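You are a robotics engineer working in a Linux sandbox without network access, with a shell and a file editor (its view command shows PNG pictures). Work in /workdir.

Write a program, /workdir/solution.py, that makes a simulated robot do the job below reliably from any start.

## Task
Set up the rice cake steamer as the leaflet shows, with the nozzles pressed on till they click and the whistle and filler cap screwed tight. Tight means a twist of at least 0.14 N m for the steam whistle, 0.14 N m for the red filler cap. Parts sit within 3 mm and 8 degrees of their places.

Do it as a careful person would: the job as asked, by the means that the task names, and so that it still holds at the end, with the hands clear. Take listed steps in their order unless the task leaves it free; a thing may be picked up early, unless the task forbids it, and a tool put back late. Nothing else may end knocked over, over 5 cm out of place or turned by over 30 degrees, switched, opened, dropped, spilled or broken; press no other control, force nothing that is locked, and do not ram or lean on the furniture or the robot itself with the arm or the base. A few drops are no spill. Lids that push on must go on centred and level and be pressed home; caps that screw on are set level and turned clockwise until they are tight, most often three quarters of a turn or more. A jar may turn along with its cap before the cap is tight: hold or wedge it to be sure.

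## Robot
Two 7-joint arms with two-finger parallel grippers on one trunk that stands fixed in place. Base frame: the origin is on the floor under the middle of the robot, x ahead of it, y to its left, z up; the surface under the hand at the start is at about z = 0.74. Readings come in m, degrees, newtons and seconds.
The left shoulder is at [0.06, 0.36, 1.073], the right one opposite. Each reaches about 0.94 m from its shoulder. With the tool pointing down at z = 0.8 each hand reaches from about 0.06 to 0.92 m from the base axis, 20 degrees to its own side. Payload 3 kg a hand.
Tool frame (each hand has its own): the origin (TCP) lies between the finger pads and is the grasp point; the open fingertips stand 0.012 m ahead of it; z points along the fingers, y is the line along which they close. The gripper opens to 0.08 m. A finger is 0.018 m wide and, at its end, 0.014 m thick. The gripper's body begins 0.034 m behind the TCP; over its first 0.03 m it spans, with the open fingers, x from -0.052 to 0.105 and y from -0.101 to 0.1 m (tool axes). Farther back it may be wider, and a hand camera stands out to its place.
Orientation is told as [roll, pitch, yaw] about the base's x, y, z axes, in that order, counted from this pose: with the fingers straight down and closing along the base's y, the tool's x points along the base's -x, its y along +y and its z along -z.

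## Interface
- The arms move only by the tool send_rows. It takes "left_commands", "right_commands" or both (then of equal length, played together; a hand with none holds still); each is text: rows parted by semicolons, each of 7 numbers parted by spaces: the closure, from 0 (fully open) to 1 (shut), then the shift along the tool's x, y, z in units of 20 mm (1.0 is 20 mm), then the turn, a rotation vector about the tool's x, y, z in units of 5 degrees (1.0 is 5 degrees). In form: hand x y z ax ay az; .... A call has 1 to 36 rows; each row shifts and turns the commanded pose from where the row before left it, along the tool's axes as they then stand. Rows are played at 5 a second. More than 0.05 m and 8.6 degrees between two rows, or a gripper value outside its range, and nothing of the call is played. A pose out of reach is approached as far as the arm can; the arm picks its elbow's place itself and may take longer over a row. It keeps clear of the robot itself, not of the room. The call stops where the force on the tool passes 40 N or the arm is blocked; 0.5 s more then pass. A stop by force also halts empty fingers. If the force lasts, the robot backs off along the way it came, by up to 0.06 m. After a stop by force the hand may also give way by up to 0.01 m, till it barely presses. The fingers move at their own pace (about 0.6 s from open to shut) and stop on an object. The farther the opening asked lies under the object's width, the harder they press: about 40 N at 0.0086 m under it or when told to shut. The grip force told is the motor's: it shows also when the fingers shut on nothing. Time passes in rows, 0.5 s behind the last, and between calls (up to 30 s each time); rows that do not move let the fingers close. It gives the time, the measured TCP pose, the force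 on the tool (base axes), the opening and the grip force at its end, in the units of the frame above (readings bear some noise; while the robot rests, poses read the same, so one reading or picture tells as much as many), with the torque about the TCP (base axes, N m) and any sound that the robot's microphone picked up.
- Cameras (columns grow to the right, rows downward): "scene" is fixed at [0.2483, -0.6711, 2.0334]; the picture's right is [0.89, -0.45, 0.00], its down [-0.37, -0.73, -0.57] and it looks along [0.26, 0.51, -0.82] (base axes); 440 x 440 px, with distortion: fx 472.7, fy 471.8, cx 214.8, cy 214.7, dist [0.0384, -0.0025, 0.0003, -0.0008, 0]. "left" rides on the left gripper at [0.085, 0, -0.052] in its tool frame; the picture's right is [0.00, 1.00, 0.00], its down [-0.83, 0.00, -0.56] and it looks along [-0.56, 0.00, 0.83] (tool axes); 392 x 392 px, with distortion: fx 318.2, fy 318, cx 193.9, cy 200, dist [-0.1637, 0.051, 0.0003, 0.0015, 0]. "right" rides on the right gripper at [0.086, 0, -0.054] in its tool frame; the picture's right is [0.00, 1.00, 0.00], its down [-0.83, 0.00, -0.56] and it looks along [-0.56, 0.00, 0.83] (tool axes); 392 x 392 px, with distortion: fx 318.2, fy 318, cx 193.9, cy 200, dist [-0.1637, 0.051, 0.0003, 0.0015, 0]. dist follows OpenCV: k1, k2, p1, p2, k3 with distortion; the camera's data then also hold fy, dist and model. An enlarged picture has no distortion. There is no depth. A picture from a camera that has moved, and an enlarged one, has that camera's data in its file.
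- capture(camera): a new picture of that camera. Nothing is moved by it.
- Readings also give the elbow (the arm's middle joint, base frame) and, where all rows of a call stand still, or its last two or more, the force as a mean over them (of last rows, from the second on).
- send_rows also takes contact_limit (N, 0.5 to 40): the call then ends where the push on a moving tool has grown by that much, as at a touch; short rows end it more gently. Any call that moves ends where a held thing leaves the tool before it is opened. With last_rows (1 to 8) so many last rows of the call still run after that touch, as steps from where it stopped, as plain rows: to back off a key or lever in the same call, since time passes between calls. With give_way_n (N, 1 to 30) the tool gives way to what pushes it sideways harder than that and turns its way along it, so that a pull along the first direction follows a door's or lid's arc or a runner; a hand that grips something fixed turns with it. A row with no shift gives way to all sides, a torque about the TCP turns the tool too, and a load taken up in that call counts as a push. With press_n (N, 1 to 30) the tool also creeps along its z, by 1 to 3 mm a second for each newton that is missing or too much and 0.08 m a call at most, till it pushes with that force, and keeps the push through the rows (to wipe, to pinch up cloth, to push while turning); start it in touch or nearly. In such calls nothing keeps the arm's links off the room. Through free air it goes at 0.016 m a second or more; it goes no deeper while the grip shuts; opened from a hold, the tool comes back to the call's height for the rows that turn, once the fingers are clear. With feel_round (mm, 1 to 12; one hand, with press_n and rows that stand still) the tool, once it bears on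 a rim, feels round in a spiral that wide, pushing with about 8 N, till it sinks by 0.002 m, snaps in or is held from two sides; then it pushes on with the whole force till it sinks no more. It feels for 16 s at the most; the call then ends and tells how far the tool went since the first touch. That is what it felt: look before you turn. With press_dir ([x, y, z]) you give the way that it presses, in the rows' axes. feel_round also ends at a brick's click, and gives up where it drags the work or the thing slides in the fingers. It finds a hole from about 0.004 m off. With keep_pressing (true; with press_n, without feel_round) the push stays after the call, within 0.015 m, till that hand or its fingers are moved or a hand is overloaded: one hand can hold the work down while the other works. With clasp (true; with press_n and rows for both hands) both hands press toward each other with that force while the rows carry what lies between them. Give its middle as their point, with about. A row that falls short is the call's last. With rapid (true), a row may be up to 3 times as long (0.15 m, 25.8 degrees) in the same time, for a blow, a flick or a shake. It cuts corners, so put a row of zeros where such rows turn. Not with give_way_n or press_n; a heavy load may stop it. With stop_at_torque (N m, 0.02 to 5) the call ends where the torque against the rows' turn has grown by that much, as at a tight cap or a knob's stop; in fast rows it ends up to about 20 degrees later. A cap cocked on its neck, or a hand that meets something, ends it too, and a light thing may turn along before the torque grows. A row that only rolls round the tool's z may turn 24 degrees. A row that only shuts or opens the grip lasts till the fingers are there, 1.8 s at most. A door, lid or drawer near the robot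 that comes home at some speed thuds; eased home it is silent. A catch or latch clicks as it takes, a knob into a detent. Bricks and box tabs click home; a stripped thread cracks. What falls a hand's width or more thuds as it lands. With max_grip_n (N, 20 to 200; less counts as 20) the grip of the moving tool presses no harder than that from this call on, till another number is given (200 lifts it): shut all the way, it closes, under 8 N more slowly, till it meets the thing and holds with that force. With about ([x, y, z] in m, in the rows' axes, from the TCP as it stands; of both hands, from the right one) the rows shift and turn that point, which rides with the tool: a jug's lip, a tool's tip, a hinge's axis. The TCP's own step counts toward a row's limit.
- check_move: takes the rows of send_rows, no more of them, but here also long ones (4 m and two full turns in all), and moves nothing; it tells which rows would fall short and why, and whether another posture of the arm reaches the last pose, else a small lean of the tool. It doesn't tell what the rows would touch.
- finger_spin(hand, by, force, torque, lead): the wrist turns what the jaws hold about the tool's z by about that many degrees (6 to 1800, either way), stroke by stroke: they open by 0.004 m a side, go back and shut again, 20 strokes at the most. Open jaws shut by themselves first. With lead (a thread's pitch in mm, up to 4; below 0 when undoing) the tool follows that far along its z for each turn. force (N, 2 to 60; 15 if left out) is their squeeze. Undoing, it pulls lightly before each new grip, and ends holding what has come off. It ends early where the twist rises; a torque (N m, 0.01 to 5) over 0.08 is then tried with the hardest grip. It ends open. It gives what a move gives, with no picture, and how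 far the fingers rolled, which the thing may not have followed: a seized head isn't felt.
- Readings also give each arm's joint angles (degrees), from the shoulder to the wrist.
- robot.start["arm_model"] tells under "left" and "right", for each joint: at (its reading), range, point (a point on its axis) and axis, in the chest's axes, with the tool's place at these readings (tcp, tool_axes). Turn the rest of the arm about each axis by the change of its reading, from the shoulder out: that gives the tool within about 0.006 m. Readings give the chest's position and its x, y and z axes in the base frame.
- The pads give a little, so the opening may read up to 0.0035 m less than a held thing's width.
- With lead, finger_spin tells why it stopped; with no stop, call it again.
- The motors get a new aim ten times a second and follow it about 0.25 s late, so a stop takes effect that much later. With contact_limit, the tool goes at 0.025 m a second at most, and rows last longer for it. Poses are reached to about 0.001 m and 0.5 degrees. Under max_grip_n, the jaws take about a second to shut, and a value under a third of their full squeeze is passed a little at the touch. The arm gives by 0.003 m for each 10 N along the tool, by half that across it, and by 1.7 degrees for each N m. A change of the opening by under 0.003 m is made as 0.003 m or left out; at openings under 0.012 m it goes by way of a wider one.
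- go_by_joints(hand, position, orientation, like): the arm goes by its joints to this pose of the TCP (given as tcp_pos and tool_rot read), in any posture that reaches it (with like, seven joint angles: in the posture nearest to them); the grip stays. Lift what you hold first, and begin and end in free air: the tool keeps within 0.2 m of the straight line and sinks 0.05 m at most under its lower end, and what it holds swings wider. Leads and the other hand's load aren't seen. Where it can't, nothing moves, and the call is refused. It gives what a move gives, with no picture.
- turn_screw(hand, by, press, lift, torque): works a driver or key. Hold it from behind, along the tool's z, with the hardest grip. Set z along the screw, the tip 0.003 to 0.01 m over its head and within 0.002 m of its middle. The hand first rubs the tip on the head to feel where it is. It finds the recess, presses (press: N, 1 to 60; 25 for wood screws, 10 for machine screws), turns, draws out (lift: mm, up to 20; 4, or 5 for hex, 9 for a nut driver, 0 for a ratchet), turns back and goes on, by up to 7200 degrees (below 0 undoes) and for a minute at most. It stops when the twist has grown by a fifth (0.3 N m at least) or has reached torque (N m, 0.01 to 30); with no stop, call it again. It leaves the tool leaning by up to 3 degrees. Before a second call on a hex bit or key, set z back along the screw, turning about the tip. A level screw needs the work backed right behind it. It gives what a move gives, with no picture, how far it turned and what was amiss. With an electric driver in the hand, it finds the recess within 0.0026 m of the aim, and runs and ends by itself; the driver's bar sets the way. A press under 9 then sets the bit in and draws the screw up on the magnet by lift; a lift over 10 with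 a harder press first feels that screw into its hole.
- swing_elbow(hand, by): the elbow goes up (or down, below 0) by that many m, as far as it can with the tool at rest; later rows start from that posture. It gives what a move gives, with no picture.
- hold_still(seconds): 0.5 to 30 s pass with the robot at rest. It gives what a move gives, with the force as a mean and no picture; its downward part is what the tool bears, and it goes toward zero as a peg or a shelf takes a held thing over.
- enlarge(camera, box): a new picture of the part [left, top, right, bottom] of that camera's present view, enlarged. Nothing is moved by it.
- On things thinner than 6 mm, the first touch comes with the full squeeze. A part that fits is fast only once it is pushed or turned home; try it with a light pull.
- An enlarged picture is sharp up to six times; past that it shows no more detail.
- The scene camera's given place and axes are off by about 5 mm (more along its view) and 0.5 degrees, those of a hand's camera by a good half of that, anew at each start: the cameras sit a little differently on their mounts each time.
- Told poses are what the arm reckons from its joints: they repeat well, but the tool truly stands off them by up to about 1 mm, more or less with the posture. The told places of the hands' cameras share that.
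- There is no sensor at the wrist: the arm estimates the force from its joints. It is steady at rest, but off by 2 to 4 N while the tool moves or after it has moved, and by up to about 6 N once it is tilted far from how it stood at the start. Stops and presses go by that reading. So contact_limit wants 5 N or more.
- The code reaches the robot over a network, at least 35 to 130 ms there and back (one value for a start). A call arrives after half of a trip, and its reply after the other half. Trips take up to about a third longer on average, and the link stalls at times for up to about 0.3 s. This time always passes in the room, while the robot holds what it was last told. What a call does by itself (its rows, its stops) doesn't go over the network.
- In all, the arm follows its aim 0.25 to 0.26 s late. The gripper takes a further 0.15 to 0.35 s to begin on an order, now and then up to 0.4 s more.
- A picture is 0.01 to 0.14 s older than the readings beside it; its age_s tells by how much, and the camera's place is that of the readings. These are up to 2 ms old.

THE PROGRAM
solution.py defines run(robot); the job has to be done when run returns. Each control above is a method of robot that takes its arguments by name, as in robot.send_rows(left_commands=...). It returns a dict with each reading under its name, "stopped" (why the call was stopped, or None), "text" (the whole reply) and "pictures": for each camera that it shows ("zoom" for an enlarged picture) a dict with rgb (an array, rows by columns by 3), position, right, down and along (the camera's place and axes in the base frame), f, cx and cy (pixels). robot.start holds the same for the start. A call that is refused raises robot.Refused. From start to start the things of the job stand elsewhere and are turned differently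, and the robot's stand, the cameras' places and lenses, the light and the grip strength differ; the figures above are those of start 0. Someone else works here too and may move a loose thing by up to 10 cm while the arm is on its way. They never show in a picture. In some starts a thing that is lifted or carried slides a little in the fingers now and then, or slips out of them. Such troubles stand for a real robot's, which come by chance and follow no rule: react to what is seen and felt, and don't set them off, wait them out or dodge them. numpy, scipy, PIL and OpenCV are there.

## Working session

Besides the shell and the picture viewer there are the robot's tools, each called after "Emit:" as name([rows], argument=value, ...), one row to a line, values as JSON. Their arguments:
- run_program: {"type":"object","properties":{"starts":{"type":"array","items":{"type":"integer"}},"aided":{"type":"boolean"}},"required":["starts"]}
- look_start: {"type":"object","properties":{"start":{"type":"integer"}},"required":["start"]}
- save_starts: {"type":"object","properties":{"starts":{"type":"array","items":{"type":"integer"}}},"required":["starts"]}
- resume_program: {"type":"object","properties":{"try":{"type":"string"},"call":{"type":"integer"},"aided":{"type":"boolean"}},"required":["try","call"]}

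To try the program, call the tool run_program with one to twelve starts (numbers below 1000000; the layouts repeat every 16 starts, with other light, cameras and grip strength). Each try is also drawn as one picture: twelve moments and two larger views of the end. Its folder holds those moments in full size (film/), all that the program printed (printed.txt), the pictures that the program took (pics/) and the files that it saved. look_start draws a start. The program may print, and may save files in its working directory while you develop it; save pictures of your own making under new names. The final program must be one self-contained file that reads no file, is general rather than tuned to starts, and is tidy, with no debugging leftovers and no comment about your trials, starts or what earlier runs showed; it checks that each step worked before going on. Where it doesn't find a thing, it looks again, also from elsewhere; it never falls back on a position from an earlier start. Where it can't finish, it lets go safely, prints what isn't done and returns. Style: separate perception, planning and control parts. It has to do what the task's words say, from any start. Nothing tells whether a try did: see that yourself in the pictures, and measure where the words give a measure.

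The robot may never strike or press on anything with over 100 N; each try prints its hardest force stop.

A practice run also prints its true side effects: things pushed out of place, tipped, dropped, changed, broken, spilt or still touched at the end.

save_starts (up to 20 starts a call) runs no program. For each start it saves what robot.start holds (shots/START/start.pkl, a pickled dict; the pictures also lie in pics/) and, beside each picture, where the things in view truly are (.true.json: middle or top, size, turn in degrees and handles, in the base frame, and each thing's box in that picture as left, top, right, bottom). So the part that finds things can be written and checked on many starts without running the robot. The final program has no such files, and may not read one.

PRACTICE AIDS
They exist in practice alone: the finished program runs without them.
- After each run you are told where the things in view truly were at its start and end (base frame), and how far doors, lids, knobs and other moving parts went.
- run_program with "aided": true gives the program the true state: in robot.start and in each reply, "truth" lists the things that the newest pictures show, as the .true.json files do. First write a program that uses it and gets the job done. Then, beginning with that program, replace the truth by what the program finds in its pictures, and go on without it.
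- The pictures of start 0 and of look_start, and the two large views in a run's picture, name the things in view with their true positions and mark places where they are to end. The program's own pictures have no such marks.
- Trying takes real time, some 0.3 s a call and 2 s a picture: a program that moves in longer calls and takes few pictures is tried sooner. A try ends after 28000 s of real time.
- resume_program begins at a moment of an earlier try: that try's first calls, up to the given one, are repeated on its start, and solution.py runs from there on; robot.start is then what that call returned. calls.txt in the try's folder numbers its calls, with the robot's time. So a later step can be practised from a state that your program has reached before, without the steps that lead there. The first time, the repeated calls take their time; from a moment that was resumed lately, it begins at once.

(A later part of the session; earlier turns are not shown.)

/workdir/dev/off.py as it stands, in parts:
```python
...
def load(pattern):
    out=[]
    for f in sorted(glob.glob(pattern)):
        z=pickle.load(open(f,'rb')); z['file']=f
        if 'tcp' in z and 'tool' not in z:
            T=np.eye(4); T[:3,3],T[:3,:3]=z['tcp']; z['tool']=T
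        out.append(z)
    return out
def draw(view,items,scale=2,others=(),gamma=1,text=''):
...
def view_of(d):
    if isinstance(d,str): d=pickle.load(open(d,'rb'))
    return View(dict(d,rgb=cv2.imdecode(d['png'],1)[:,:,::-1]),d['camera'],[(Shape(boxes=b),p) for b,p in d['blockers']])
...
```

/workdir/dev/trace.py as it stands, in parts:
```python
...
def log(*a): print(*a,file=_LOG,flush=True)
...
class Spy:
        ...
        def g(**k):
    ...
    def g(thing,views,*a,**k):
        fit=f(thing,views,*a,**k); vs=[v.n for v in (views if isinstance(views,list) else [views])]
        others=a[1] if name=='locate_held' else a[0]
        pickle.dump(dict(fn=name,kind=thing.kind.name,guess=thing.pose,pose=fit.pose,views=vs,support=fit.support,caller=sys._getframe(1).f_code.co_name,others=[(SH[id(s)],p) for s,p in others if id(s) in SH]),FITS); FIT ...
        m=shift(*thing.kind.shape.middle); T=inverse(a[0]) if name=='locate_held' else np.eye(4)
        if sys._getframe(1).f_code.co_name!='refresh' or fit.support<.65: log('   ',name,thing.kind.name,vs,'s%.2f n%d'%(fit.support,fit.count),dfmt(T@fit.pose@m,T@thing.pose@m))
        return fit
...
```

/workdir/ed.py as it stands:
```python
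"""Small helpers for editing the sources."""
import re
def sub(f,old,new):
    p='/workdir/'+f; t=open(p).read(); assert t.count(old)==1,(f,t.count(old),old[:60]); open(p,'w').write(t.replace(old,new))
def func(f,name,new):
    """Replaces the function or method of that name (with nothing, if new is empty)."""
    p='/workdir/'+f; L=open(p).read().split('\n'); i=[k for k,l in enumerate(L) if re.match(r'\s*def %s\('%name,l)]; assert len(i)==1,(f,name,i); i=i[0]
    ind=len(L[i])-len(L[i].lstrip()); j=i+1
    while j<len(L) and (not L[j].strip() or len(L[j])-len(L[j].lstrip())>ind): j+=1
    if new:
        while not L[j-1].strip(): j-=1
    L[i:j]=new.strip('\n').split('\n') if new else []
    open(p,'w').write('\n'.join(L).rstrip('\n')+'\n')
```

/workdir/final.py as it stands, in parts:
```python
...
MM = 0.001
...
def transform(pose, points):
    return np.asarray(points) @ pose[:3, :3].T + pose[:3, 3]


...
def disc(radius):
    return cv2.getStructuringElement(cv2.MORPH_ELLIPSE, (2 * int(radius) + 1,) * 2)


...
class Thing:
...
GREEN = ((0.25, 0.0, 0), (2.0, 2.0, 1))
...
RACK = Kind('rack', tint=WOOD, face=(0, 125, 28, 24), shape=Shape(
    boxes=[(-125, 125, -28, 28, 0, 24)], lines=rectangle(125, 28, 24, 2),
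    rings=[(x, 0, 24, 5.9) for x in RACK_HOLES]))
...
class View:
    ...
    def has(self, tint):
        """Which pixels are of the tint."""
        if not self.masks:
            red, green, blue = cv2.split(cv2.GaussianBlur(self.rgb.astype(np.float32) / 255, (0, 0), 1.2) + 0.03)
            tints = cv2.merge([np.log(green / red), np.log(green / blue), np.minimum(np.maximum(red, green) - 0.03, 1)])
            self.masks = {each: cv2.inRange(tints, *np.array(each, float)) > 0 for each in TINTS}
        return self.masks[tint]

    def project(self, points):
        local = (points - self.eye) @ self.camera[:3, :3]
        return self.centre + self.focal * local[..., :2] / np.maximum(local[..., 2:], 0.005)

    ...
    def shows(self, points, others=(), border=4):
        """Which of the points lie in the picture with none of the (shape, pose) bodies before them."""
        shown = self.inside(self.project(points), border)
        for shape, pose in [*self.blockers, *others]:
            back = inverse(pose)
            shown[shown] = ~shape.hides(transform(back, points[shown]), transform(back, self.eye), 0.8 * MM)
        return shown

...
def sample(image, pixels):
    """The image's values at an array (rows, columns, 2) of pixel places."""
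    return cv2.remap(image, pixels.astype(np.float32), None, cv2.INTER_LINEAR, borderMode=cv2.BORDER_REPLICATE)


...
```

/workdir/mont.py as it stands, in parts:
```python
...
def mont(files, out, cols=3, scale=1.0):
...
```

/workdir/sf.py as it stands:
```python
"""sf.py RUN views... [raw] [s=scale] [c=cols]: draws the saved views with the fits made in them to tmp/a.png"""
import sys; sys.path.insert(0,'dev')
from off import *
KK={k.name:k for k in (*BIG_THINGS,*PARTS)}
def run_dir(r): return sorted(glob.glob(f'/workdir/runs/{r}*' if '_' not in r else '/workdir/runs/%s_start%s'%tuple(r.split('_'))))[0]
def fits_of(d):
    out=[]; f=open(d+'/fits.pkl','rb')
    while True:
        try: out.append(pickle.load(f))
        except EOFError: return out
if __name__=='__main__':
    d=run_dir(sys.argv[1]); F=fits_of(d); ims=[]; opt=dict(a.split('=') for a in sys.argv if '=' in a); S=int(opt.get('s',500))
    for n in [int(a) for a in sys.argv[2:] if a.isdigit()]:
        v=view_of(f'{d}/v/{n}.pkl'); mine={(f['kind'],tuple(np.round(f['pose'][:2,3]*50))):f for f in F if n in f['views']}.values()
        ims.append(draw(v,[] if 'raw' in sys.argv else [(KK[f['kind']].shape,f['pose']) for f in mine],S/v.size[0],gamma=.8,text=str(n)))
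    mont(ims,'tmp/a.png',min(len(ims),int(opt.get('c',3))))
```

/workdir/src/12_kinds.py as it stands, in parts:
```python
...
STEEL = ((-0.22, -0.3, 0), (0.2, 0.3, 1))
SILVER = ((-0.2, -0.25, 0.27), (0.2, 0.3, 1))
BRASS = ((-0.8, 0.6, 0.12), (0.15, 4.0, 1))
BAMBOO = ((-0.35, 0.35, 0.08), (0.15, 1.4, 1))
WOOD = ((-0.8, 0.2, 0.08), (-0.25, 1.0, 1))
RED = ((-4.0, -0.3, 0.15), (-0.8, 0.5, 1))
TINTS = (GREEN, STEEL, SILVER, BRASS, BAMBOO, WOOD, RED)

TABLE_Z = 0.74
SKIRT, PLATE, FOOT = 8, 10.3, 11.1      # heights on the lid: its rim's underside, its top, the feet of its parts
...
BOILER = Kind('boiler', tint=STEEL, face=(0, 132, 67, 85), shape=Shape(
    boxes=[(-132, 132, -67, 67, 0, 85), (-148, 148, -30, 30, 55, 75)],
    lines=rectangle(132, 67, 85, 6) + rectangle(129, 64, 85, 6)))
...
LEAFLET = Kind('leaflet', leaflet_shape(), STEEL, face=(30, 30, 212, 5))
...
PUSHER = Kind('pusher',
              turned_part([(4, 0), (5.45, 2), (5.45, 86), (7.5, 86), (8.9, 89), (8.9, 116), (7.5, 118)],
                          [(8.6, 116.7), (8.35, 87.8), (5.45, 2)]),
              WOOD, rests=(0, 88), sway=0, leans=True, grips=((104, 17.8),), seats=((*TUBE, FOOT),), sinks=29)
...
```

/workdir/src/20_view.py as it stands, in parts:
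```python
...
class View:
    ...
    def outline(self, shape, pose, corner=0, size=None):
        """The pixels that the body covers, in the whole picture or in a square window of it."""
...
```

View /workdir/tmp/a.png

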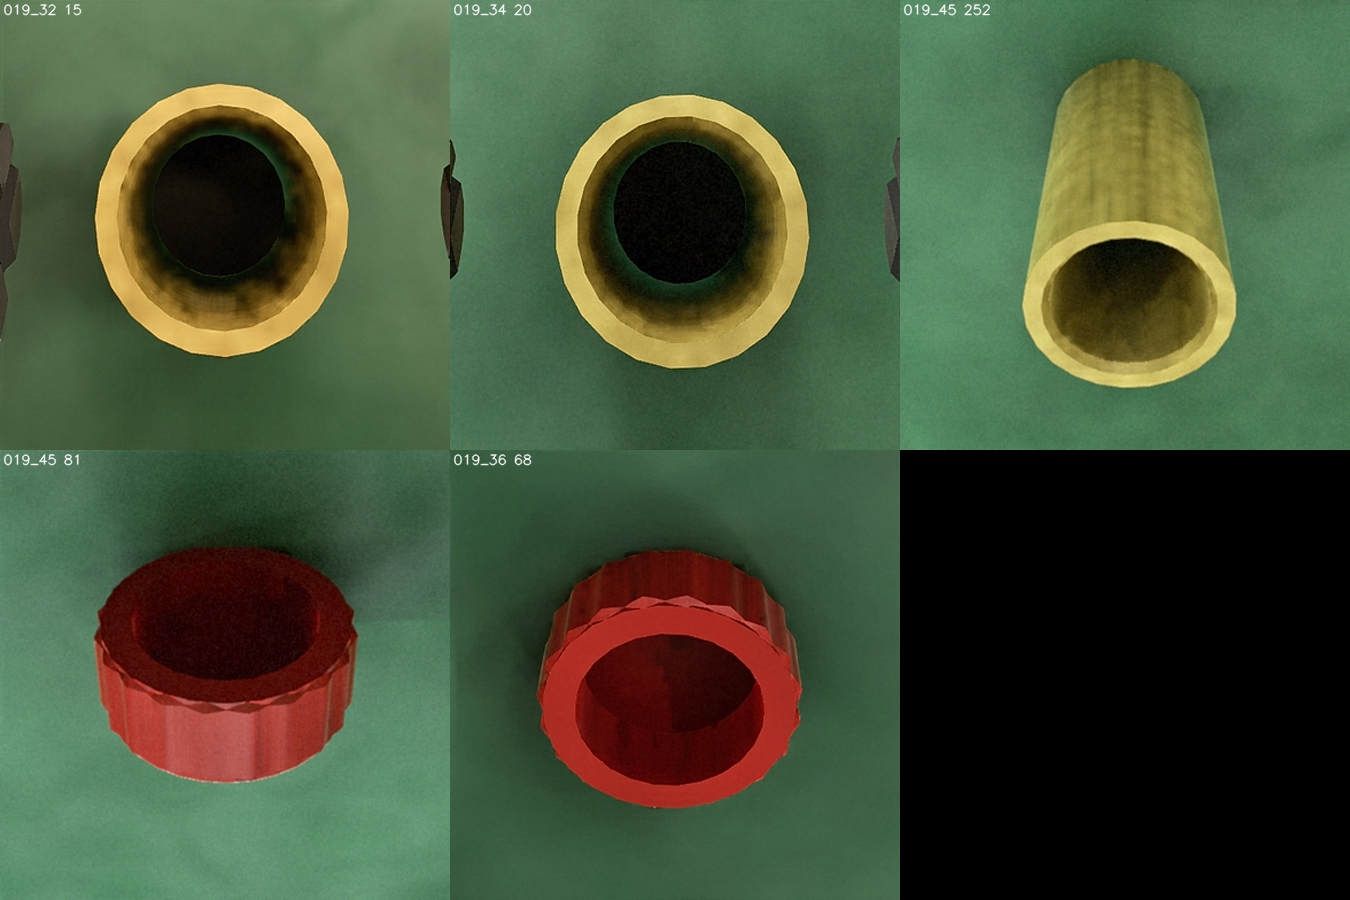

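```bash
cd /workdir && cat src/30_find.py
```

```text
def bodies(things, *left_out):
    return [thing.body for thing in things if thing not in left_out]


def overlaps(part, things):
    """Whether the part's core lies inside one of the things, so that it can't be true."""
    core = part.kind.shape.middle + 0.4 * (part.kind.shape.corners - part.kind.shape.middle)
    return any(shape.distance(transform(inverse(pose) @ part.pose, core)).min() < 0 for shape, pose in bodies(things))


def find_table(views):
    """The outline of the green table top."""
    points = []
    for view in views:
        green = cv2.morphologyEx(np.uint8(view.has(GREEN)), cv2.MORPH_OPEN, disc(4))
        for contour in cv2.findContours(green, cv2.RETR_EXTERNAL, cv2.CHAIN_APPROX_SIMPLE)[0]:
            if cv2.contourArea(contour) > 0.05 * green.size:
                points.extend(view.at_height(contour[:, 0], TABLE_Z)[:, :2])
    return cv2.convexHull(np.float32(points))[:, 0].astype(float) if points else None


def unblocked(view, others=()):
    blocked = sum(view.outline(*body) for body in [*view.blockers, *others])
    return cv2.dilate(blocked, disc(5)) == 0


def tint_map(tint, views, table, others, height, cell):
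    """A grid of places over the table, and whether each has the tint: from -1 (no) over 0 (unseen) to 1 (yes)."""
    corner = table.min(0) - 0.05
    places = corner + cell * np.stack(np.indices(np.int32((np.ptp(table, axis=0) + 0.1) / cell)), -1)
    votes = np.zeros((*places.shape[:2], 2))
    for view in views:
        pixels = view.project(np.dstack([places, np.full(places.shape[:2], height)]))
        layers = np.dstack([view.has(tint), unblocked(view, others)]).astype(np.uint8)
        tinted, free = np.moveaxis(sample(layers, pixels), 2, 0) * view.inside(pixels)
        votes += np.dstack([tinted * free, free])
    on_table = cv2.fillConvexPoly(np.zeros(places.shape[:2]), np.int32((table - corner) / cell)[:, ::-1].copy(), 1)
    return places, np.float32(on_table * (2 * votes[..., 0] - votes[..., 1]) / (votes[..., 1] + 0.01))


def big_guesses(kind, views, table, others, foot):
    """The poses, with the foot at that height, at which a big thing's top best covers a patch of its tint.

    The leaflet's patch has no end at the back, where its face rises.
    """
    cell, (ahead, half_x, half_y, top) = 4 * MM, np.multiply(kind.face, MM)
    places, patches = tint_map(kind.tint, views, table, others, foot + top, cell)
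    offsets = cell * (np.stack(np.indices((121, 121)), -1) - 60)
    best, yaws = np.full(patches.shape, -1.0), np.zeros(patches.shape)
    for yaw in range(0, 360 if kind is LEAFLET else 180, 2):
        local = offsets @ turn(Z, yaw)[:2, :2]
        beyond = (np.abs(local) - (half_x, half_y)).max(2)
        inside, around = beyond < 0, (beyond > 0) & (beyond < 14 * MM) & ((local[..., 0] < 0) | (kind is not LEAFLET))
        score = cv2.filter2D(patches, -1, inside / inside.sum() - around / around.sum(), borderType=cv2.BORDER_CONSTANT)
        yaws[score > best], best = yaw, np.maximum(best, score)
    for _ in range(3):
        peak = np.unravel_index(best.argmax(), best.shape)
        for yaw in yaws[peak], yaws[peak] + 180:
            yield shift(*places[peak], foot) @ turn(Z, yaw) @ shift(-ahead)
        best[length(places - places[peak]) < 0.06] = -1


def find_big(kind, views, table, others, foot=0):
    """A big thing with its foot at that height (mm) over the table, or None."""
    best, sway = Fit(None), 3 if kind is LID else 0
    for guess, search in itertools.product(big_guesses(kind, views, table, others, TABLE_Z + foot * MM), (14 * MM, 0)):
        fit = fit_edges(kind.shape, guess, views, freedom((9, 9, 0), (0, 0, 3)), search, others, 4 * MM)
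        fit = fit_edges(kind.shape, fit.pose, views, freedom((3, 3, 3), (sway, sway, 1)), 0, others, 3 * MM)
        singly = [fit_edges(kind.shape, fit.pose, [view], freedom((2, 2, 1), (0, 0, 0.3)), 0, others, 3 * MM)
                  for view in views]
        fit.support = sum(each.support * each.count for each in singly) / (sum(each.count for each in singly) + 20)
        best = likeliest([best, fit])
        if best.support > 0.85:
            break
    return Thing(kind, best.pose) if best.support > 0.55 else None


@dataclass
class Spot:
    """A patch of a view that has the tint of a part."""
    view: View
    pixel: np.ndarray
    area: float
    tints: list


class PartFinder:
    """Accounts for what the views show on the table, part by part."""

    def __init__(self, views, table, things):
        self.views, self.things = views, []
        self.unexplained = {view: unblocked(view) & self.over_table(view, table) for view in views}
        for thing in things:
            self.add(thing)

    @staticmethod
    def over_table(view, table):
        places = view.at_height(np.stack(np.indices(view.size[::-1])[::-1], -1)[::8, ::8], TABLE_Z)[..., :2]
        inward = unit(np.roll(table, -1, 0) - table)[:, ::-1] * (-1, 1)
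        inside = (places @ inward.T - np.sum(table * inward, 1)).min(2) > 15 * MM
        return cv2.resize(np.uint8(inside), tuple(view.size), interpolation=cv2.INTER_NEAREST) > 0

    def add(self, thing):
        self.things.append(thing)
        for view in self.views:
            covered = cv2.dilate(view.outline(*thing.body), disc(min(3 * MM / view.pixel_size(thing.middle), 12))) > 0
            self.unexplained[view] &= ~covered if thing.kind is LEAFLET else ~(covered & view.has(thing.kind.tint))

    def spots(self, view):
        tints = {kind.tint for kind in PARTS}
        pixel = view.pixel_size(view.at_height(view.size / 2, TABLE_Z))
        odd = np.uint8(self.unexplained[view] & np.any([view.has(tint) for tint in tints], 0))
        depth = cv2.distanceTransform(cv2.morphologyEx(odd, cv2.MORPH_CLOSE, disc(1.6 * MM / pixel)), cv2.DIST_L2, 5)
        labels = cv2.connectedComponents(np.uint8(depth > 2 * MM / pixel))[1]
        for label, box in enumerate(find_objects(labels), 1):
            patch = labels[box] == label
            if depth[box][patch].max() > 3.5 * MM / pixel:
                middle = np.mean(np.nonzero(patch), 1) + (box[0].start, box[1].start)
                present = [tint for tint in tints if view.has(tint)[box][patch].mean() > 0.2]
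                yield Spot(view, middle[::-1], patch.sum() * pixel ** 2, present)

    def floors_under(self, spot):
        """The heights of the surfaces on which what shows at the spot may rest."""
        floors = [TABLE_Z]
        for thing in (thing for thing in self.things if thing.kind in (LID, RACK, CAP, NOZZLE)):
            top = transform(thing.pose, thing.kind.shape.corners)[:, 2].max()
            if thing.kind.face:
                top = thing.pose[2, 3] + thing.kind.face[3] * MM
            points = np.array([spot.view.at_height(spot.pixel, top + rise) - rise * Z for rise in (0.005, 0.04)])
            near = thing.kind.shape.distance(transform(inverse(thing.pose), points)).min() < 15 * MM
            if near and min(abs(top - floor) for floor in floors) > 8 * MM:
                floors.append(top)
        return floors

    def guesses(self, spot, upright):
        """The upright, or else the tipped, parts whose outlines best cover the spot."""
        guesses = [guess for kind in self.wanted() if kind.tint in spot.tints
                   for floor in self.floors_under(spot) for tilt in kind.rests if (tilt == 0) == upright
                   for guess in self.best_bearings(spot, kind, shift(z=floor) @ resting(kind.shape, tilt))]
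        guesses.sort(key=lambda guess: -guess[0])
        return [thing for score, thing in guesses[:8] if score > 0.4 * guesses[0][0] > 0]

    def best_bearings(self, spot, kind, rest):
        """The scores and parts for the two turns of the resting part that best cover the spot."""
        view, height = spot.view, transform(rest, kind.shape.middle)[2]
        centre = view.at_height(spot.pixel, height)
        pixel = view.pixel_size(centre)
        half, play = int(1.3 * kind.shape.radius / pixel), int((0.7 * kind.shape.radius + 8 * MM) / pixel)
        corner = np.int32(spot.pixel) - half
        tinted, free, green = self.windows(view, kind, corner - play, 2 * (half + play))
        evidence, tried = np.float32(tinted * free - 0.4 * green - 0.15), []
        for bearing in range(0, 360, 15) if 1 < tilt_of(rest) < 179 else (0,):
            pose = shift(*centre[:2]) @ turn(Z, bearing) @ rest
            outline = np.float32(view.outline(kind.shape, pose, corner, 2 * half))
            _, score, _, place = cv2.minMaxLoc(cv2.matchTemplate(evidence, outline, cv2.TM_CCORR))
            pose = shift(*view.at_height(spot.pixel + place - play, height) - centre) @ pose
            if kind.shape.dots:
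                shifts = 0.8 * MM * np.array(list(itertools.product(range(-8, 9), range(-8, 9), [0])))
                dots = dottedness(kind.shape, pose, view, shifts)
                score *= 0.3 + dots.max()
                pose = shift(*shifts[dots.argmax()]) @ pose if dots.max() > 0.6 else pose
            tried.append((score, Thing(kind, pose)))
        scores = np.array([score for score, _ in tried])
        peaks = np.flatnonzero(scores >= np.max([np.roll(scores, step) for step in (-2, -1, 1, 2)], 0))
        return [tried[i] for i in peaks[np.argsort(-scores[peaks])][:2]]

    def windows(self, view, kind, corner, size):
        """In a square of the view: the pixels of the part's tint, the unexplained ones, and the table's."""
        return [cv2.warpAffine(mask.view(np.uint8), np.c_[np.eye(2), -corner], (size, size), flags=cv2.INTER_NEAREST)
                for mask in (view.has(kind.tint), self.unexplained[view], view.has(GREEN))]

    def likeness(self, kind, fit, view):
        """How much the view looks like the part at the fitted pose, from 0 to 1."""
        middle = transform(fit.pose, kind.shape.middle)
        pixel = view.pixel_size(middle)
        half = int((1.3 * kind.shape.radius + 5 * MM) / pixel)
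        corner = np.int32(view.project(middle)) - half
        tinted, free, green = self.windows(view, kind, corner, 2 * half)
        away = cv2.distanceTransform(1 - view.outline(kind.shape, fit.pose, corner, 2 * half), cv2.DIST_L2, 3)
        inside, around = away == 0, (away > 1.5) & (away < 1.5 + 3 * MM / pixel)
        coloured = min(((tinted * free)[inside].sum() + 5) / (0.3 * free[inside].sum() + 5), 1)
        filled = (1 - green[inside].mean()) * coloured * fit.count / (fit.count + 5)
        dots = 0.55 + 0.6 * dottedness(kind.shape, fit.pose, view)[0] if kind.shape.dots else 1
        return np.sqrt(fit.support * filled) * (1 - (tinted * free)[around].mean()) * dots

    def confirm(self, guess, first):
        """Fits a part, guessed from one view, to all the views. Gives how sure that is, and the part."""
        kind, others = guess.kind, bodies(self.things)
        fits = {first: fit_edges(*guess.body, [first], freedom((4, 4, 0), (0, 0, 10)), 5 * MM, others, 2 * MM)}
        found = Thing(kind, fits[first].pose)
        if fits[first].count < 15 or self.likeness(kind, fits[first], first) < 0.35:
            return 0, found
        for view in self.views:
            if view is not first and view.shows(found.middle[None], others, 20)[0]:
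                fits[view] = fit_edges(*found.body, [view], freedom((4, 4, 0)), 6 * MM, others)
        normal, pull, rays = np.outer(Z, Z) / 4, np.zeros(3), []
        for view, fit in fits.items():
            ray = unit(found.middle - view.eye)
            rays.append((np.eye(3) - np.outer(ray, ray), fit.pose[:3, 3] - found.pose[:3, 3]))
            normal, pull = normal + rays[-1][0], pull + rays[-1][0] @ rays[-1][1]
        move = np.linalg.solve(normal, pull)
        scatter = np.mean([length(across @ (offset - move)) ** 2 for across, offset in rays]) / (8 * MM) ** 2
        likeness = np.average([self.likeness(kind, fit, view) for view, fit in fits.items()],
                              weights=[fit.count for fit in fits.values()])
        if abs(move[2]) < 4 * MM:
            move = np.linalg.solve(normal[:2, :2], pull[:2])
        return likeness * np.exp(-scatter), Thing(kind, shift(*move) @ found.pose)

    def sureness(self, guess):
        """Like confirm, for a part that is expected at a place; it starts from the nearest view that shows it."""
        for view in sorted(self.views, key=lambda view: view.pixel_size(guess.middle)):
            if len(Trace(*guess.body, view, bodies(self.things)).points) >= 15:
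                return self.confirm(guess, view)
        return 0, guess

    def wanted(self):
        return [kind for kind in PARTS if sum(thing.kind is kind for thing in self.things) < len(kind.seats)]

    def pusher_stands(self):
        """The poses in which the pusher may stand in the rack, or lean in the lid's tube."""
        for thing in self.things:
            if thing.kind is RACK:
                yield from (thing.pose @ shift(x * MM, 0, 4 * MM) for x in RACK_HOLES)
            if thing.kind is LID and thing.bottom > TABLE_Z + 0.05:
                yield from leanings(thing.pose @ shift(*np.multiply(PUSHER.seats[0], MM)))

    def find(self):
        """The parts that show besides the known things."""
        known = len(self.things)
        stands = [self.sureness(Thing(PUSHER, pose)) for pose in self.pusher_stands() if PUSHER in self.wanted()]
        sureness, pusher = max(stands, key=lambda each: each[0], default=(0, None))
        if sureness > 0.7:
            self.add(pusher)
        while self.wanted() and self.explain_spots():
            pass
        return self.things[known:]

    def explain_spots(self):
        """Adds the parts that the spots surely are, and then the likeliest others. Tells whether there were any."""
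        before, doubtful = len(self.things), []
        spots = [spot for view in self.views for spot in self.spots(view)]
        for spot in sorted(spots, key=lambda spot: (not spot.view.inside(spot.pixel, 40), -spot.area)):
            ray = spot.view.ray(spot.pixel)
            if any(length(np.cross(ray, thing.middle - spot.view.eye)) < 0.8 * thing.kind.shape.radius
                   for thing in self.things[before:]):
                continue
            for guess in (guess for upright in (True, False) for guess in self.guesses(spot, upright)):
                sureness, part = self.confirm(guess, spot.view)
                if sureness > 0.8:
                    self.add(part)
                    break
                doubtful.append((sureness + 0.04 * (tilt_of(part.pose) < 1), part))
        sure = len(self.things)
        for sureness, part in sorted(doubtful, key=lambda each: -each[0]):
            alone = all(length(part.middle - other.middle) > 0.05 for other in self.things[sure:])
            if sureness > 0.5 and alone and part.kind in self.wanted() and not overlaps(part, self.things):
                self.add(part)
        return len(self.things) > before
```

```bash
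cd /workdir && cat > sv.py <<'E'
"""sv.py RUN_START firstview views...: draws the things of that survey into the views"""
from sf import *
ims=[]
for a in [a for a in sys.argv[1:] if ':' in a]:
    r,first,vs=a.split(':'); d=run_dir(r); T=pickle.load(open(f'{d}/v/survey_{first}.pkl','rb'))
    for n in vs.split(','):
        v=view_of(f'{d}/v/{n}.pkl'); ims.append(draw(v,[(KK[k].shape,p) for k,p in T],520/v.size[0],text=r+' '+n))
mont(ims,'tmp/a.png',3)
E
python3 sv.py 019_45:86:91,92,93 019_34:29:34,35 019_45:139:145
```

```text
(no output)
```

View /workdir/tmp/a.png

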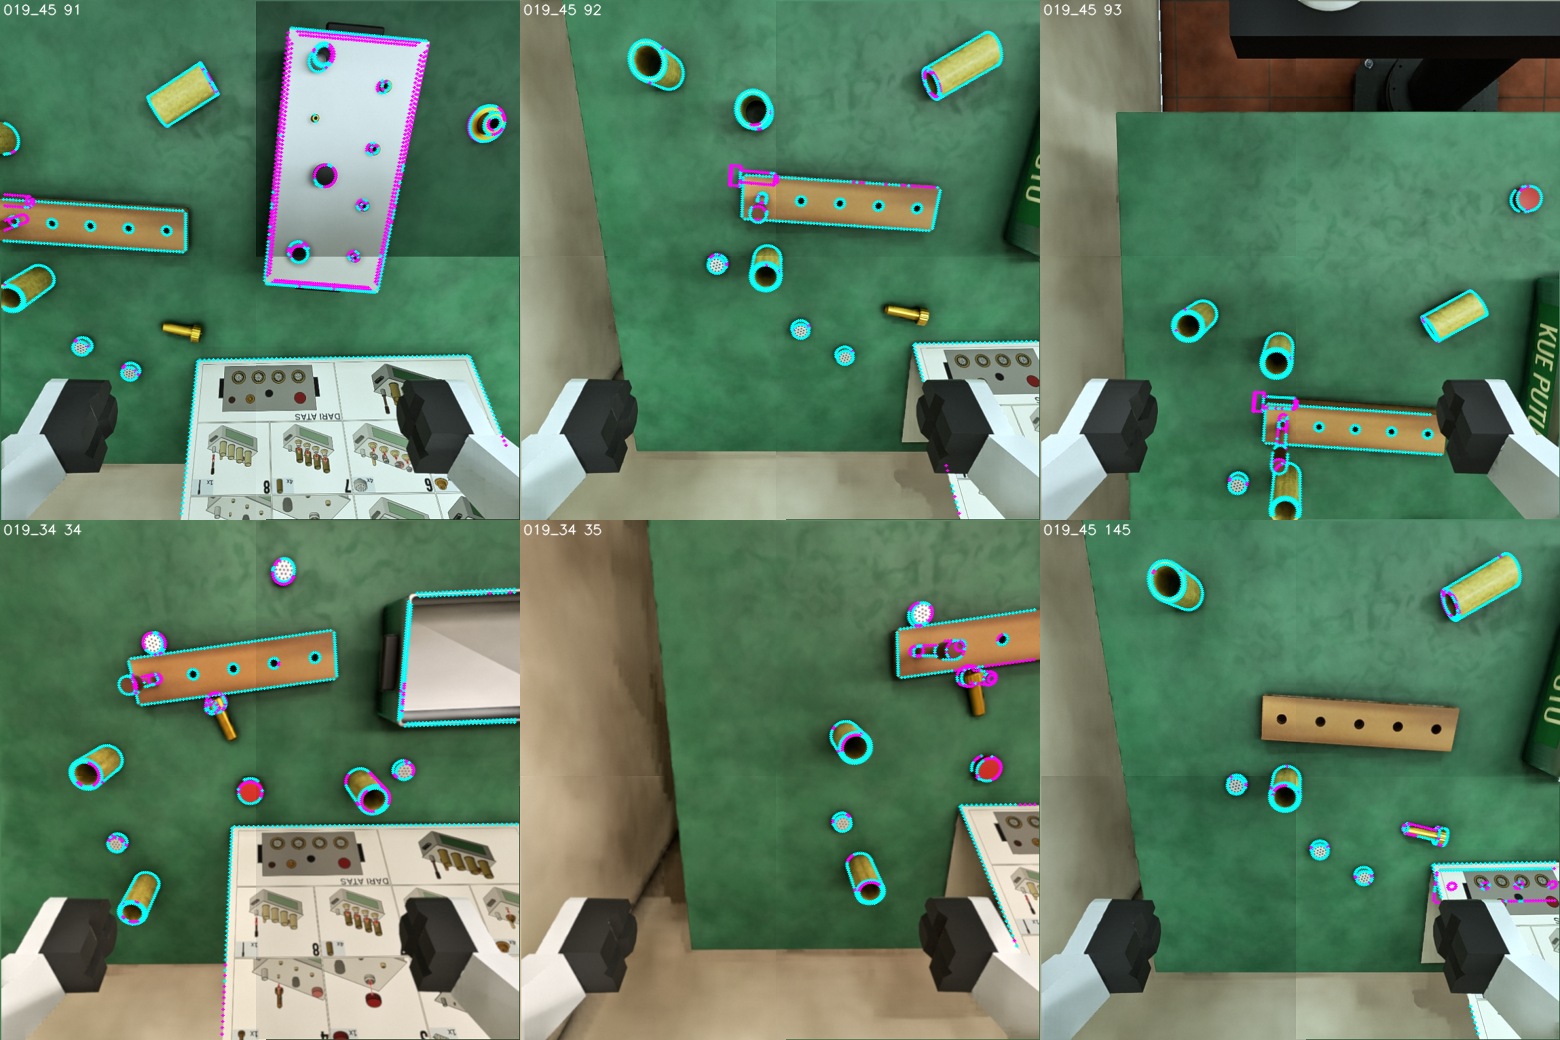

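```bash
cd /workdir && sed -n 1,60p src/20_view.py; cat tfind.py; ls runs/*/v/survey_* | wc -l; du -sh runs
```

```text
# ======================================================================================================
# Perception
# ======================================================================================================

class View:
    """An undistorted picture, the pose of its camera, and the bodies that ride in front of that camera."""

    def __init__(self, picture, camera, blockers=()):
        self.rgb = np.ascontiguousarray(picture['rgb'], np.uint8)
        self.focal = picture['f']
        self.centre = np.array([picture['cx'], picture['cy']]) - 0.5
        self.size = np.array(self.rgb.shape[1::-1])
        self.camera = camera
        self.eye = camera[:3, 3]
        self.blockers = list(blockers)
        smooth = cv2.GaussianBlur(self.rgb.astype(np.float32) / 255, (0, 0), 0.8)
        self.lab = cv2.cvtColor(smooth, cv2.COLOR_RGB2Lab)
        self.masks = {}

    def has(self, tint):
        """Which pixels are of the tint."""
        if not self.masks:
            red, green, blue = cv2.split(cv2.GaussianBlur(self.rgb.astype(np.float32) / 255, (0, 0), 1.2) + 0.03)
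            tints = cv2.merge([np.log(green / red), np.log(green / blue), np.minimum(np.maximum(red, green) - 0.03, 1)])
            self.masks = {each: cv2.inRange(tints, *np.array(each, float)) > 0 for each in TINTS}
        return self.masks[tint]

    def project(self, points):
        local = (points - self.eye) @ self.camera[:3, :3]
        return self.centre + self.focal * local[..., :2] / np.maximum(local[..., 2:], 0.005)

    def ray(self, pixels):
        pixels = np.asarray(pixels, float)
        local = np.concatenate([(pixels - self.centre) / self.focal, np.ones_like(pixels[..., :1])], -1)
        return unit(local @ self.camera[:3, :3].T)

    def at_height(self, pixels, z):
        rays = self.ray(pixels)
        return self.eye + rays * (z - self.eye[2]) / np.minimum(rays[..., 2:], -1e-3)

    def inside(self, pixels, border=0):
        return np.all((pixels >= border) & (pixels <= self.size - 1 - border), -1)

    def pixel_size(self, points):
        return np.maximum((points - self.eye) @ self.camera[:3, 2], 0.02) / self.focal

    def shows(self, points, others=(), border=4):
        """Which of the points lie in the picture with none of the (shape, pose) bodies before them."""
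        shown = self.inside(self.project(points), border)
        for shape, pose in [*self.blockers, *others]:
            back = inverse(pose)
            shown[shown] = ~shape.hides(transform(back, points[shown]), transform(back, self.eye), 0.8 * MM)
        return shown

    def outline(self, shape, pose, corner=0, size=None):
        """The pixels that the body covers, in the whole picture or in a square window of it."""
        mask = np.zeros((size, size) if size else self.rgb.shape[:2], np.uint8)
        for hull in shape.hulls:
            pixels = np.clip(self.project(transform(pose, hull)) - corner, -3000, 3000)
            cv2.fillConvexPoly(mask, cv2.convexHull(np.int32(pixels * 8)), 1, shift=3)
from t9 import *
log=[]
_c=PartFinder.confirm
def confirm2(self,guess,v):
    r=_c(self,guess,v); log.append((guess.kind,tilt_of(guess.pose),r[0],r[1].pose)); return r
PartFinder.confirm=confirm2
def do(s,show=False):
    T=uniq(pickle.load(open(f'data/{s}/truth.pkl','rb'))); t0=time.process_time(); V=survey_views(s); table=find_table(V); th=[]; log.clear(); out=[]
    for k in (LEAFLET,LID,BOILER,RACK):
        t=find_big(k,V,table,bodies(th)); out.append('%s %.2f'%(k.name[:3],locate(t,V,bodies(th),0).support) if t else k.name+' NONE')
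        if t: th.append(t)
    t1=time.process_time(); th+=PartFinder(V,table,th).find(); t2=time.process_time(); worst=0
    pickle.dump((table,[(t.kind.name,t.pose) for t in th]),open(f'data/{s}/found.pkl','wb'))
    for t in things_of(T):
        if t.kind is RACK: continue
        c=[o for o in th if o.kind is t.kind]; o=min(c,key=lambda o:length(o.middle-t.middle),default=None)
        d=length((o.middle-t.middle)[:2])/MM if o else 999; a=angle_between(o.pose[:3,2],t.pose[:3,2]) if o else 0
        if t.kind is LID and o: a=angle_between(o.pose[:3,0],t.pose[:3,0])
        if tilt_of(t.pose)>5 and o: a=abs(tilt_of(o.pose)-tilt_of(t.pose))
        if d>4 or a>4: out.append('BAD %s d%.0f a%.0f'%(t.kind.name,d,a))
    m=[]
    for o in th[4:]:
        mine=[l[2] for l in log if l[3] is o.pose][0]; riv=max([l[2] for l in log if length(transform(l[3],l[0].shape.middle)-o.middle)<.02 and (l[0] is not o.kind or angle_between(l[3][:3,2],o.pose[:3,2])>20)],default=0); m.append((mine-riv,mine,riv,o.kind.name))
    print(s,len(th),'%.1f+%.1fs'%(t1-t0,t2-t1),len(log),*out,'| margin %.2f %.2f %.2f %s'%min(m),'| low %.2f %s'%min((a[1],a[3]) for a in m))
    if show: mont([draw(v,bodies(th),1) for v in V],'tmp/a.png',4,.5)
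if __name__=='__main__':
    for s in map(int,sys.argv[1:]): do(s,len(sys.argv)==2)
109
3.9G	runs
```

```bash
cd /workdir && cat > t27.py <<'E'
from sf import *
# chroma of the rack's top, the table and the whistle for each survey
for f in sorted(glob.glob('runs/01[789]*/v/survey_*.pkl'),key=lambda f:(f.split('/')[1],int(f.split('_')[-1][:-4]))):
    d=f.split('/v/')[0]; n=int(f.split('_')[-1][:-4]); T=[Thing(KK[k],p) for k,p in pickle.load(open(d+'/v/survey_1.pkl','rb'))]
    if n>1 and '019_start45' not in d and '019_start34' not in d: continue
    rack=[t for t in T if t.kind is RACK][0]; out=[]
    for i in range(n+4,n+8):
        v=view_of(f'{d}/v/{i}.pkl'); P=transform(rack.pose,[(x*MM,y*MM,.024) for x in (-75,-25,25,75) for y in (-18,0,18)]); P=P[v.shows(P,[])]
        if len(P)<6: continue
        c=np.median(sample(cv2.blur(v.rgb,(5,5)),v.project(P)[None])[0],0)+4.; g=np.median(v.rgb[v.has(GREEN)][::20],0)+4.
        out.append('%.2f,%.2f,%d/%.2f,%.2f'%(np.log(c[1]/c[0]),np.log(c[1]/c[2]),c.max(),np.log(g[1]/g[0]),np.log(g[1]/g[2])))
    print(d[5:],n,*out[:3])
E
python3 t27.py
```

```text
017_start33 1 -0.33,0.60,244/0.41,0.34 -0.36,0.58,211/0.45,0.39 -0.29,0.49,240/0.43,0.38
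017_start37 1 -0.43,0.67,194/0.41,0.42 -0.44,0.60,185/0.41,0.42 -0.34,0.58,201/0.41,0.44
017_start38 1 -0.39,0.57,167/0.48,0.32 -0.36,0.54,188/0.49,0.34 -0.32,0.48,186/0.48,0.34
017_start39 1 -0.49,0.68,161/0.38,0.40 -0.48,0.63,188/0.42,0.45 -0.45,0.58,179/0.43,0.45
017_start43 1 -0.43,0.58,175/0.43,0.35 -0.42,0.55,181/0.46,0.37 -0.40,0.55,178/0.46,0.37
017_start44 1 -0.38,0.55,152/0.49,0.31 -0.37,0.52,170/0.53,0.33 -0.37,0.50,164/0.51,0.33
017_start46 1 -0.39,0.59,184/0.45,0.38 -0.40,0.57,182/0.45,0.40 -0.35,0.55,197/0.44,0.38
017_start47 1 -0.34,0.56,155/0.54,0.30 -0.31,0.53,170/0.56,0.33 -0.27,0.45,186/0.53,0.31
018_start35 1 -0.38,0.57,159/0.50,0.34 -0.36,0.54,174/0.53,0.36 -0.35,0.47,190/0.48,0.34
018_start36 1 -0.41,0.60,155/0.49,0.37 -0.41,0.60,143/0.46,0.36 -0.40,0.57,155/0.49,0.40
018_start40 1 -0.43,0.63,137/0.50,0.37 -0.42,0.61,136/0.52,0.39 -0.41,0.57,136/0.51,0.37
018_start41 1 -0.33,0.48,191/0.52,0.24 -0.32,0.46,190/0.52,0.25 -0.28,0.41,189/0.52,0.25
018_start42 1 -0.33,0.56,193/0.48,0.31 -0.31,0.52,198/0.53,0.34 -0.34,0.58,174/0.49,0.32
018_start45 1 -0.23,0.53,171/0.59,0.31 -0.19,0.47,183/0.61,0.32 -0.22,0.57,179/0.59,0.32
018_start59 1 -0.37,0.61,171/0.48,0.38 -0.36,0.59,180/0.49,0.42 -0.35,0.57,191/0.49,0.41
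018_start62 1 -0.30,0.45,177/0.53,0.24 -0.31,0.44,170/0.56,0.28 -0.26,0.39,187/0.53,0.25
019_start32 1 -0.50,0.69,193/0.35,0.43 -0.47,0.64,212/0.37,0.47 -0.47,0.64,216/0.39,0.47
019_start34 1 -0.40,0.62,190/0.44,0.38 -0.39,0.55,176/0.46,0.40 -0.35,0.50,182/0.46,0.40
019_start34 11 -0.40,0.62,186/0.45,0.38 -0.39,0.56,183/0.46,0.40 -0.35,0.50,192/0.46,0.40
019_start34 21 -0.39,0.62,186/0.45,0.38 -0.38,0.56,178/0.46,0.42 -0.35,0.49,209/0.45,0.39
019_start34 29 -0.40,0.63,174/0.45,0.38 -0.38,0.55,195/0.46,0.41 -0.34,0.51,193/0.46,0.40
019_start34 42 -0.39,0.61,177/0.44,0.38 -0.38,0.55,201/0.45,0.40 -0.35,0.52,191/0.46,0.41
019_start34 50 -0.39,0.62,191/0.43,0.37 -0.38,0.55,190/0.47,0.41 -0.35,0.50,202/0.45,0.39
019_start34 155 -0.40,0.62,188/0.44,0.37 -0.39,0.56,184/0.46,0.41 -0.35,0.50,188/0.46,0.40
019_start36 1 -0.41,0.60,155/0.49,0.37 -0.41,0.59,144/0.46,0.36 -0.40,0.58,155/0.49,0.40
019_start45 1 -0.23,0.53,171/0.59,0.31 -0.19,0.47,183/0.61,0.32 -0.22,0.56,178/0.59,0.32
019_start45 19 -0.23,0.53,176/0.58,0.30 -0.19,0.47,204/0.61,0.33 -0.21,0.55,192/0.59,0.31
019_start45 34 -0.23,0.54,173/0.57,0.30 -0.19,0.47,181/0.62,0.33 -0.21,0.57,191/0.59,0.31
019_start45 42 -0.23,0.52,176/0.59,0.32 -0.20,0.47,185/0.61,0.33 -0.21,0.56,196/0.59,0.32
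019_start45 55 -0.23,0.53,174/0.59,0.31 -0.19,0.47,190/0.61,0.32 -0.22,0.56,186/0.59,0.31
019_start45 63 -0.23,0.53,183/0.58,0.31 -0.19,0.48,184/0.61,0.33 -0.22,0.56,181/0.60,0.33
019_start45 86 -0.23,0.54,166/0.61,0.32 -0.20,0.48,175/0.61,0.33 -0.22,0.56,181/0.60,0.32
019_start45 112 -0.23,0.54,179/0.59,0.32 -0.19,0.47,185/0.62,0.34 -0.21,0.55,185/0.60,0.31
019_start45 139 -0.21,0.54,179/0.57,0.29 -0.23,0.52,182/0.59,0.32 -0.19,0.48,180/0.61,0.32
019_start45 275 -0.23,0.54,180/0.59,0.31 -0.20,0.48,177/0.62,0.33 -0.22,0.56,179/0.60,0.32
```

```bash
cd /workdir && python3 - <<'E'
from ed import *
func('src/20_view.py','has','''
    def has(self, tint):
        """Which pixels are of the tint, once the colour cast that the table shows is taken out."""
        def masks(tints):
            return {each: cv2.inRange(tints, *np.array(each, float)) > 0 for each in TINTS}

        if not self.masks:
            red, green, blue = cv2.split(cv2.GaussianBlur(self.rgb.astype(np.float32) / 255, (0, 0), 1.2) + 0.03)
            brightness = np.minimum(np.maximum(red, green) - 0.03, 1)
            tints = cv2.merge([np.log(green / red), np.log(green / blue), brightness])
            table = tints[masks(tints)[GREEN]][::25, :2]
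            tints[..., :2] -= np.clip(np.median(table, 0) - TABLE_HUE, -0.2, 0.2) if len(table) > 1000 else 0
            self.masks = masks(tints)
        return self.masks[tint]
''')
sub('src/12_kinds.py',"TINTS = (GREEN, STEEL, SILVER, BRASS, BAMBOO, WOOD, RED)\n","TINTS = (GREEN, STEEL, SILVER, BRASS, BAMBOO, WOOD, RED)\nTABLE_HUE = (0.47, 0.36)        # the first two of these for the table in plain light\n")
E
cat > t28.py <<'E'
from sf import *
S={}
for f in sorted(glob.glob('runs/01[6789]*/v/survey_1.pkl')):
    d=f.split('/v/')[0]; T=[Thing(KK[k],p) for k,p in pickle.load(open(f,'rb'))]
    for i in range(1,9):
        v=view_of(f'{d}/v/{i}.pkl'); r,g,b=cv2.split(cv2.GaussianBlur(v.rgb.astype(np.float32)/255,(0,0),1.2)+.03); ti=cv2.merge([np.log(g/r),np.log(g/b),np.maximum(r,g)-.03]); cast=np.median(ti[v.has(GREEN)][::25,:2],0)-TABLE_HUE
        for t in T:
            if t.kind in(LEAFLET,BOILER) or not v.shows(transform(t.pose,t.kind.shape.corners)[::3],[o.body for o in T if o is not t and not(t.kind is PUSHER)]).mean()>.8: continue
            m=cv2.erode(v.outline(*t.body),disc(3))>0
            if m.sum()>60: x=np.median(ti[m],0); S.setdefault(t.kind.name,[]).append([*x[:2],*(x[:2]-cast),x[2],v.has(t.kind.tint)[m].mean(),v.has(BRASS)[m].mean(),v.has(WOOD)[m].mean()])
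print('raw g/r g/b | balanced g/r g/b | bright | own | brass | wood')
for k,a in S.items(): print('%-10s'%k,len(a),' | '.join('%.2f %.2f %.2f'%tuple(c) for c in np.percentile(a,[1,50,99],axis=0).T))
E
python3 t28.py
```

```text
raw g/r g/b | balanced g/r g/b | bright | own | brass | wood
nozzle     292 -0.46 -0.24 -0.01 | 0.62 1.18 1.52 | -0.43 -0.22 0.06 | 0.67 1.23 1.61 | 0.42 0.68 0.96 | 0.59 0.92 0.95 | 0.59 0.92 0.95 | 0.00 0.00 0.06
strainer   305 -0.10 -0.01 0.09 | -0.03 0.04 0.16 | -0.04 0.00 0.14 | -0.06 0.07 0.19 | 0.46 0.73 0.91 | 0.74 0.93 1.00 | 0.00 0.00 0.00 | 0.00 0.00 0.08
lid        50 -0.08 -0.03 0.04 | -0.03 0.08 0.15 | -0.05 -0.00 0.05 | 0.06 0.15 0.18 | 0.54 0.68 0.81 | 0.98 0.98 0.99 | 0.01 0.01 0.01 | 0.00 0.00 0.01
mould      241 -0.26 -0.12 0.02 | 0.49 0.84 1.03 | -0.16 -0.09 -0.01 | 0.52 0.86 1.00 | 0.14 0.41 0.65 | 0.60 0.89 1.00 | 0.34 0.78 0.99 | 0.00 0.01 0.08
whistle    64 -0.39 -0.23 -0.09 | 0.99 1.19 1.48 | -0.34 -0.21 -0.09 | 0.99 1.22 1.49 | 0.44 0.64 0.83 | 0.71 0.98 1.00 | 0.71 0.98 1.00 | 0.00 0.00 0.09
rack       36 -0.47 -0.36 -0.20 | 0.39 0.52 0.62 | -0.39 -0.33 -0.26 | 0.46 0.53 0.60 | 0.39 0.66 0.83 | 0.50 0.98 0.99 | 0.00 0.03 0.48 | 0.50 0.98 0.99
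pusher     65 -0.64 -0.49 -0.33 | 0.34 0.58 0.76 | -0.53 -0.46 -0.39 | 0.40 0.60 0.75 | 0.21 0.33 0.47 | 0.91 1.00 1.00 | 0.00 0.49 0.71 | 0.91 1.00 1.00
filler cap 59 -1.51 -1.28 -0.97 | 0.06 0.18 0.30 | -1.44 -1.26 -0.88 | 0.12 0.21 0.25 | 0.56 0.69 0.91 | 0.72 1.00 1.00 | 0.00 0.00 0.00 | 0.00 0.00 0.08
```

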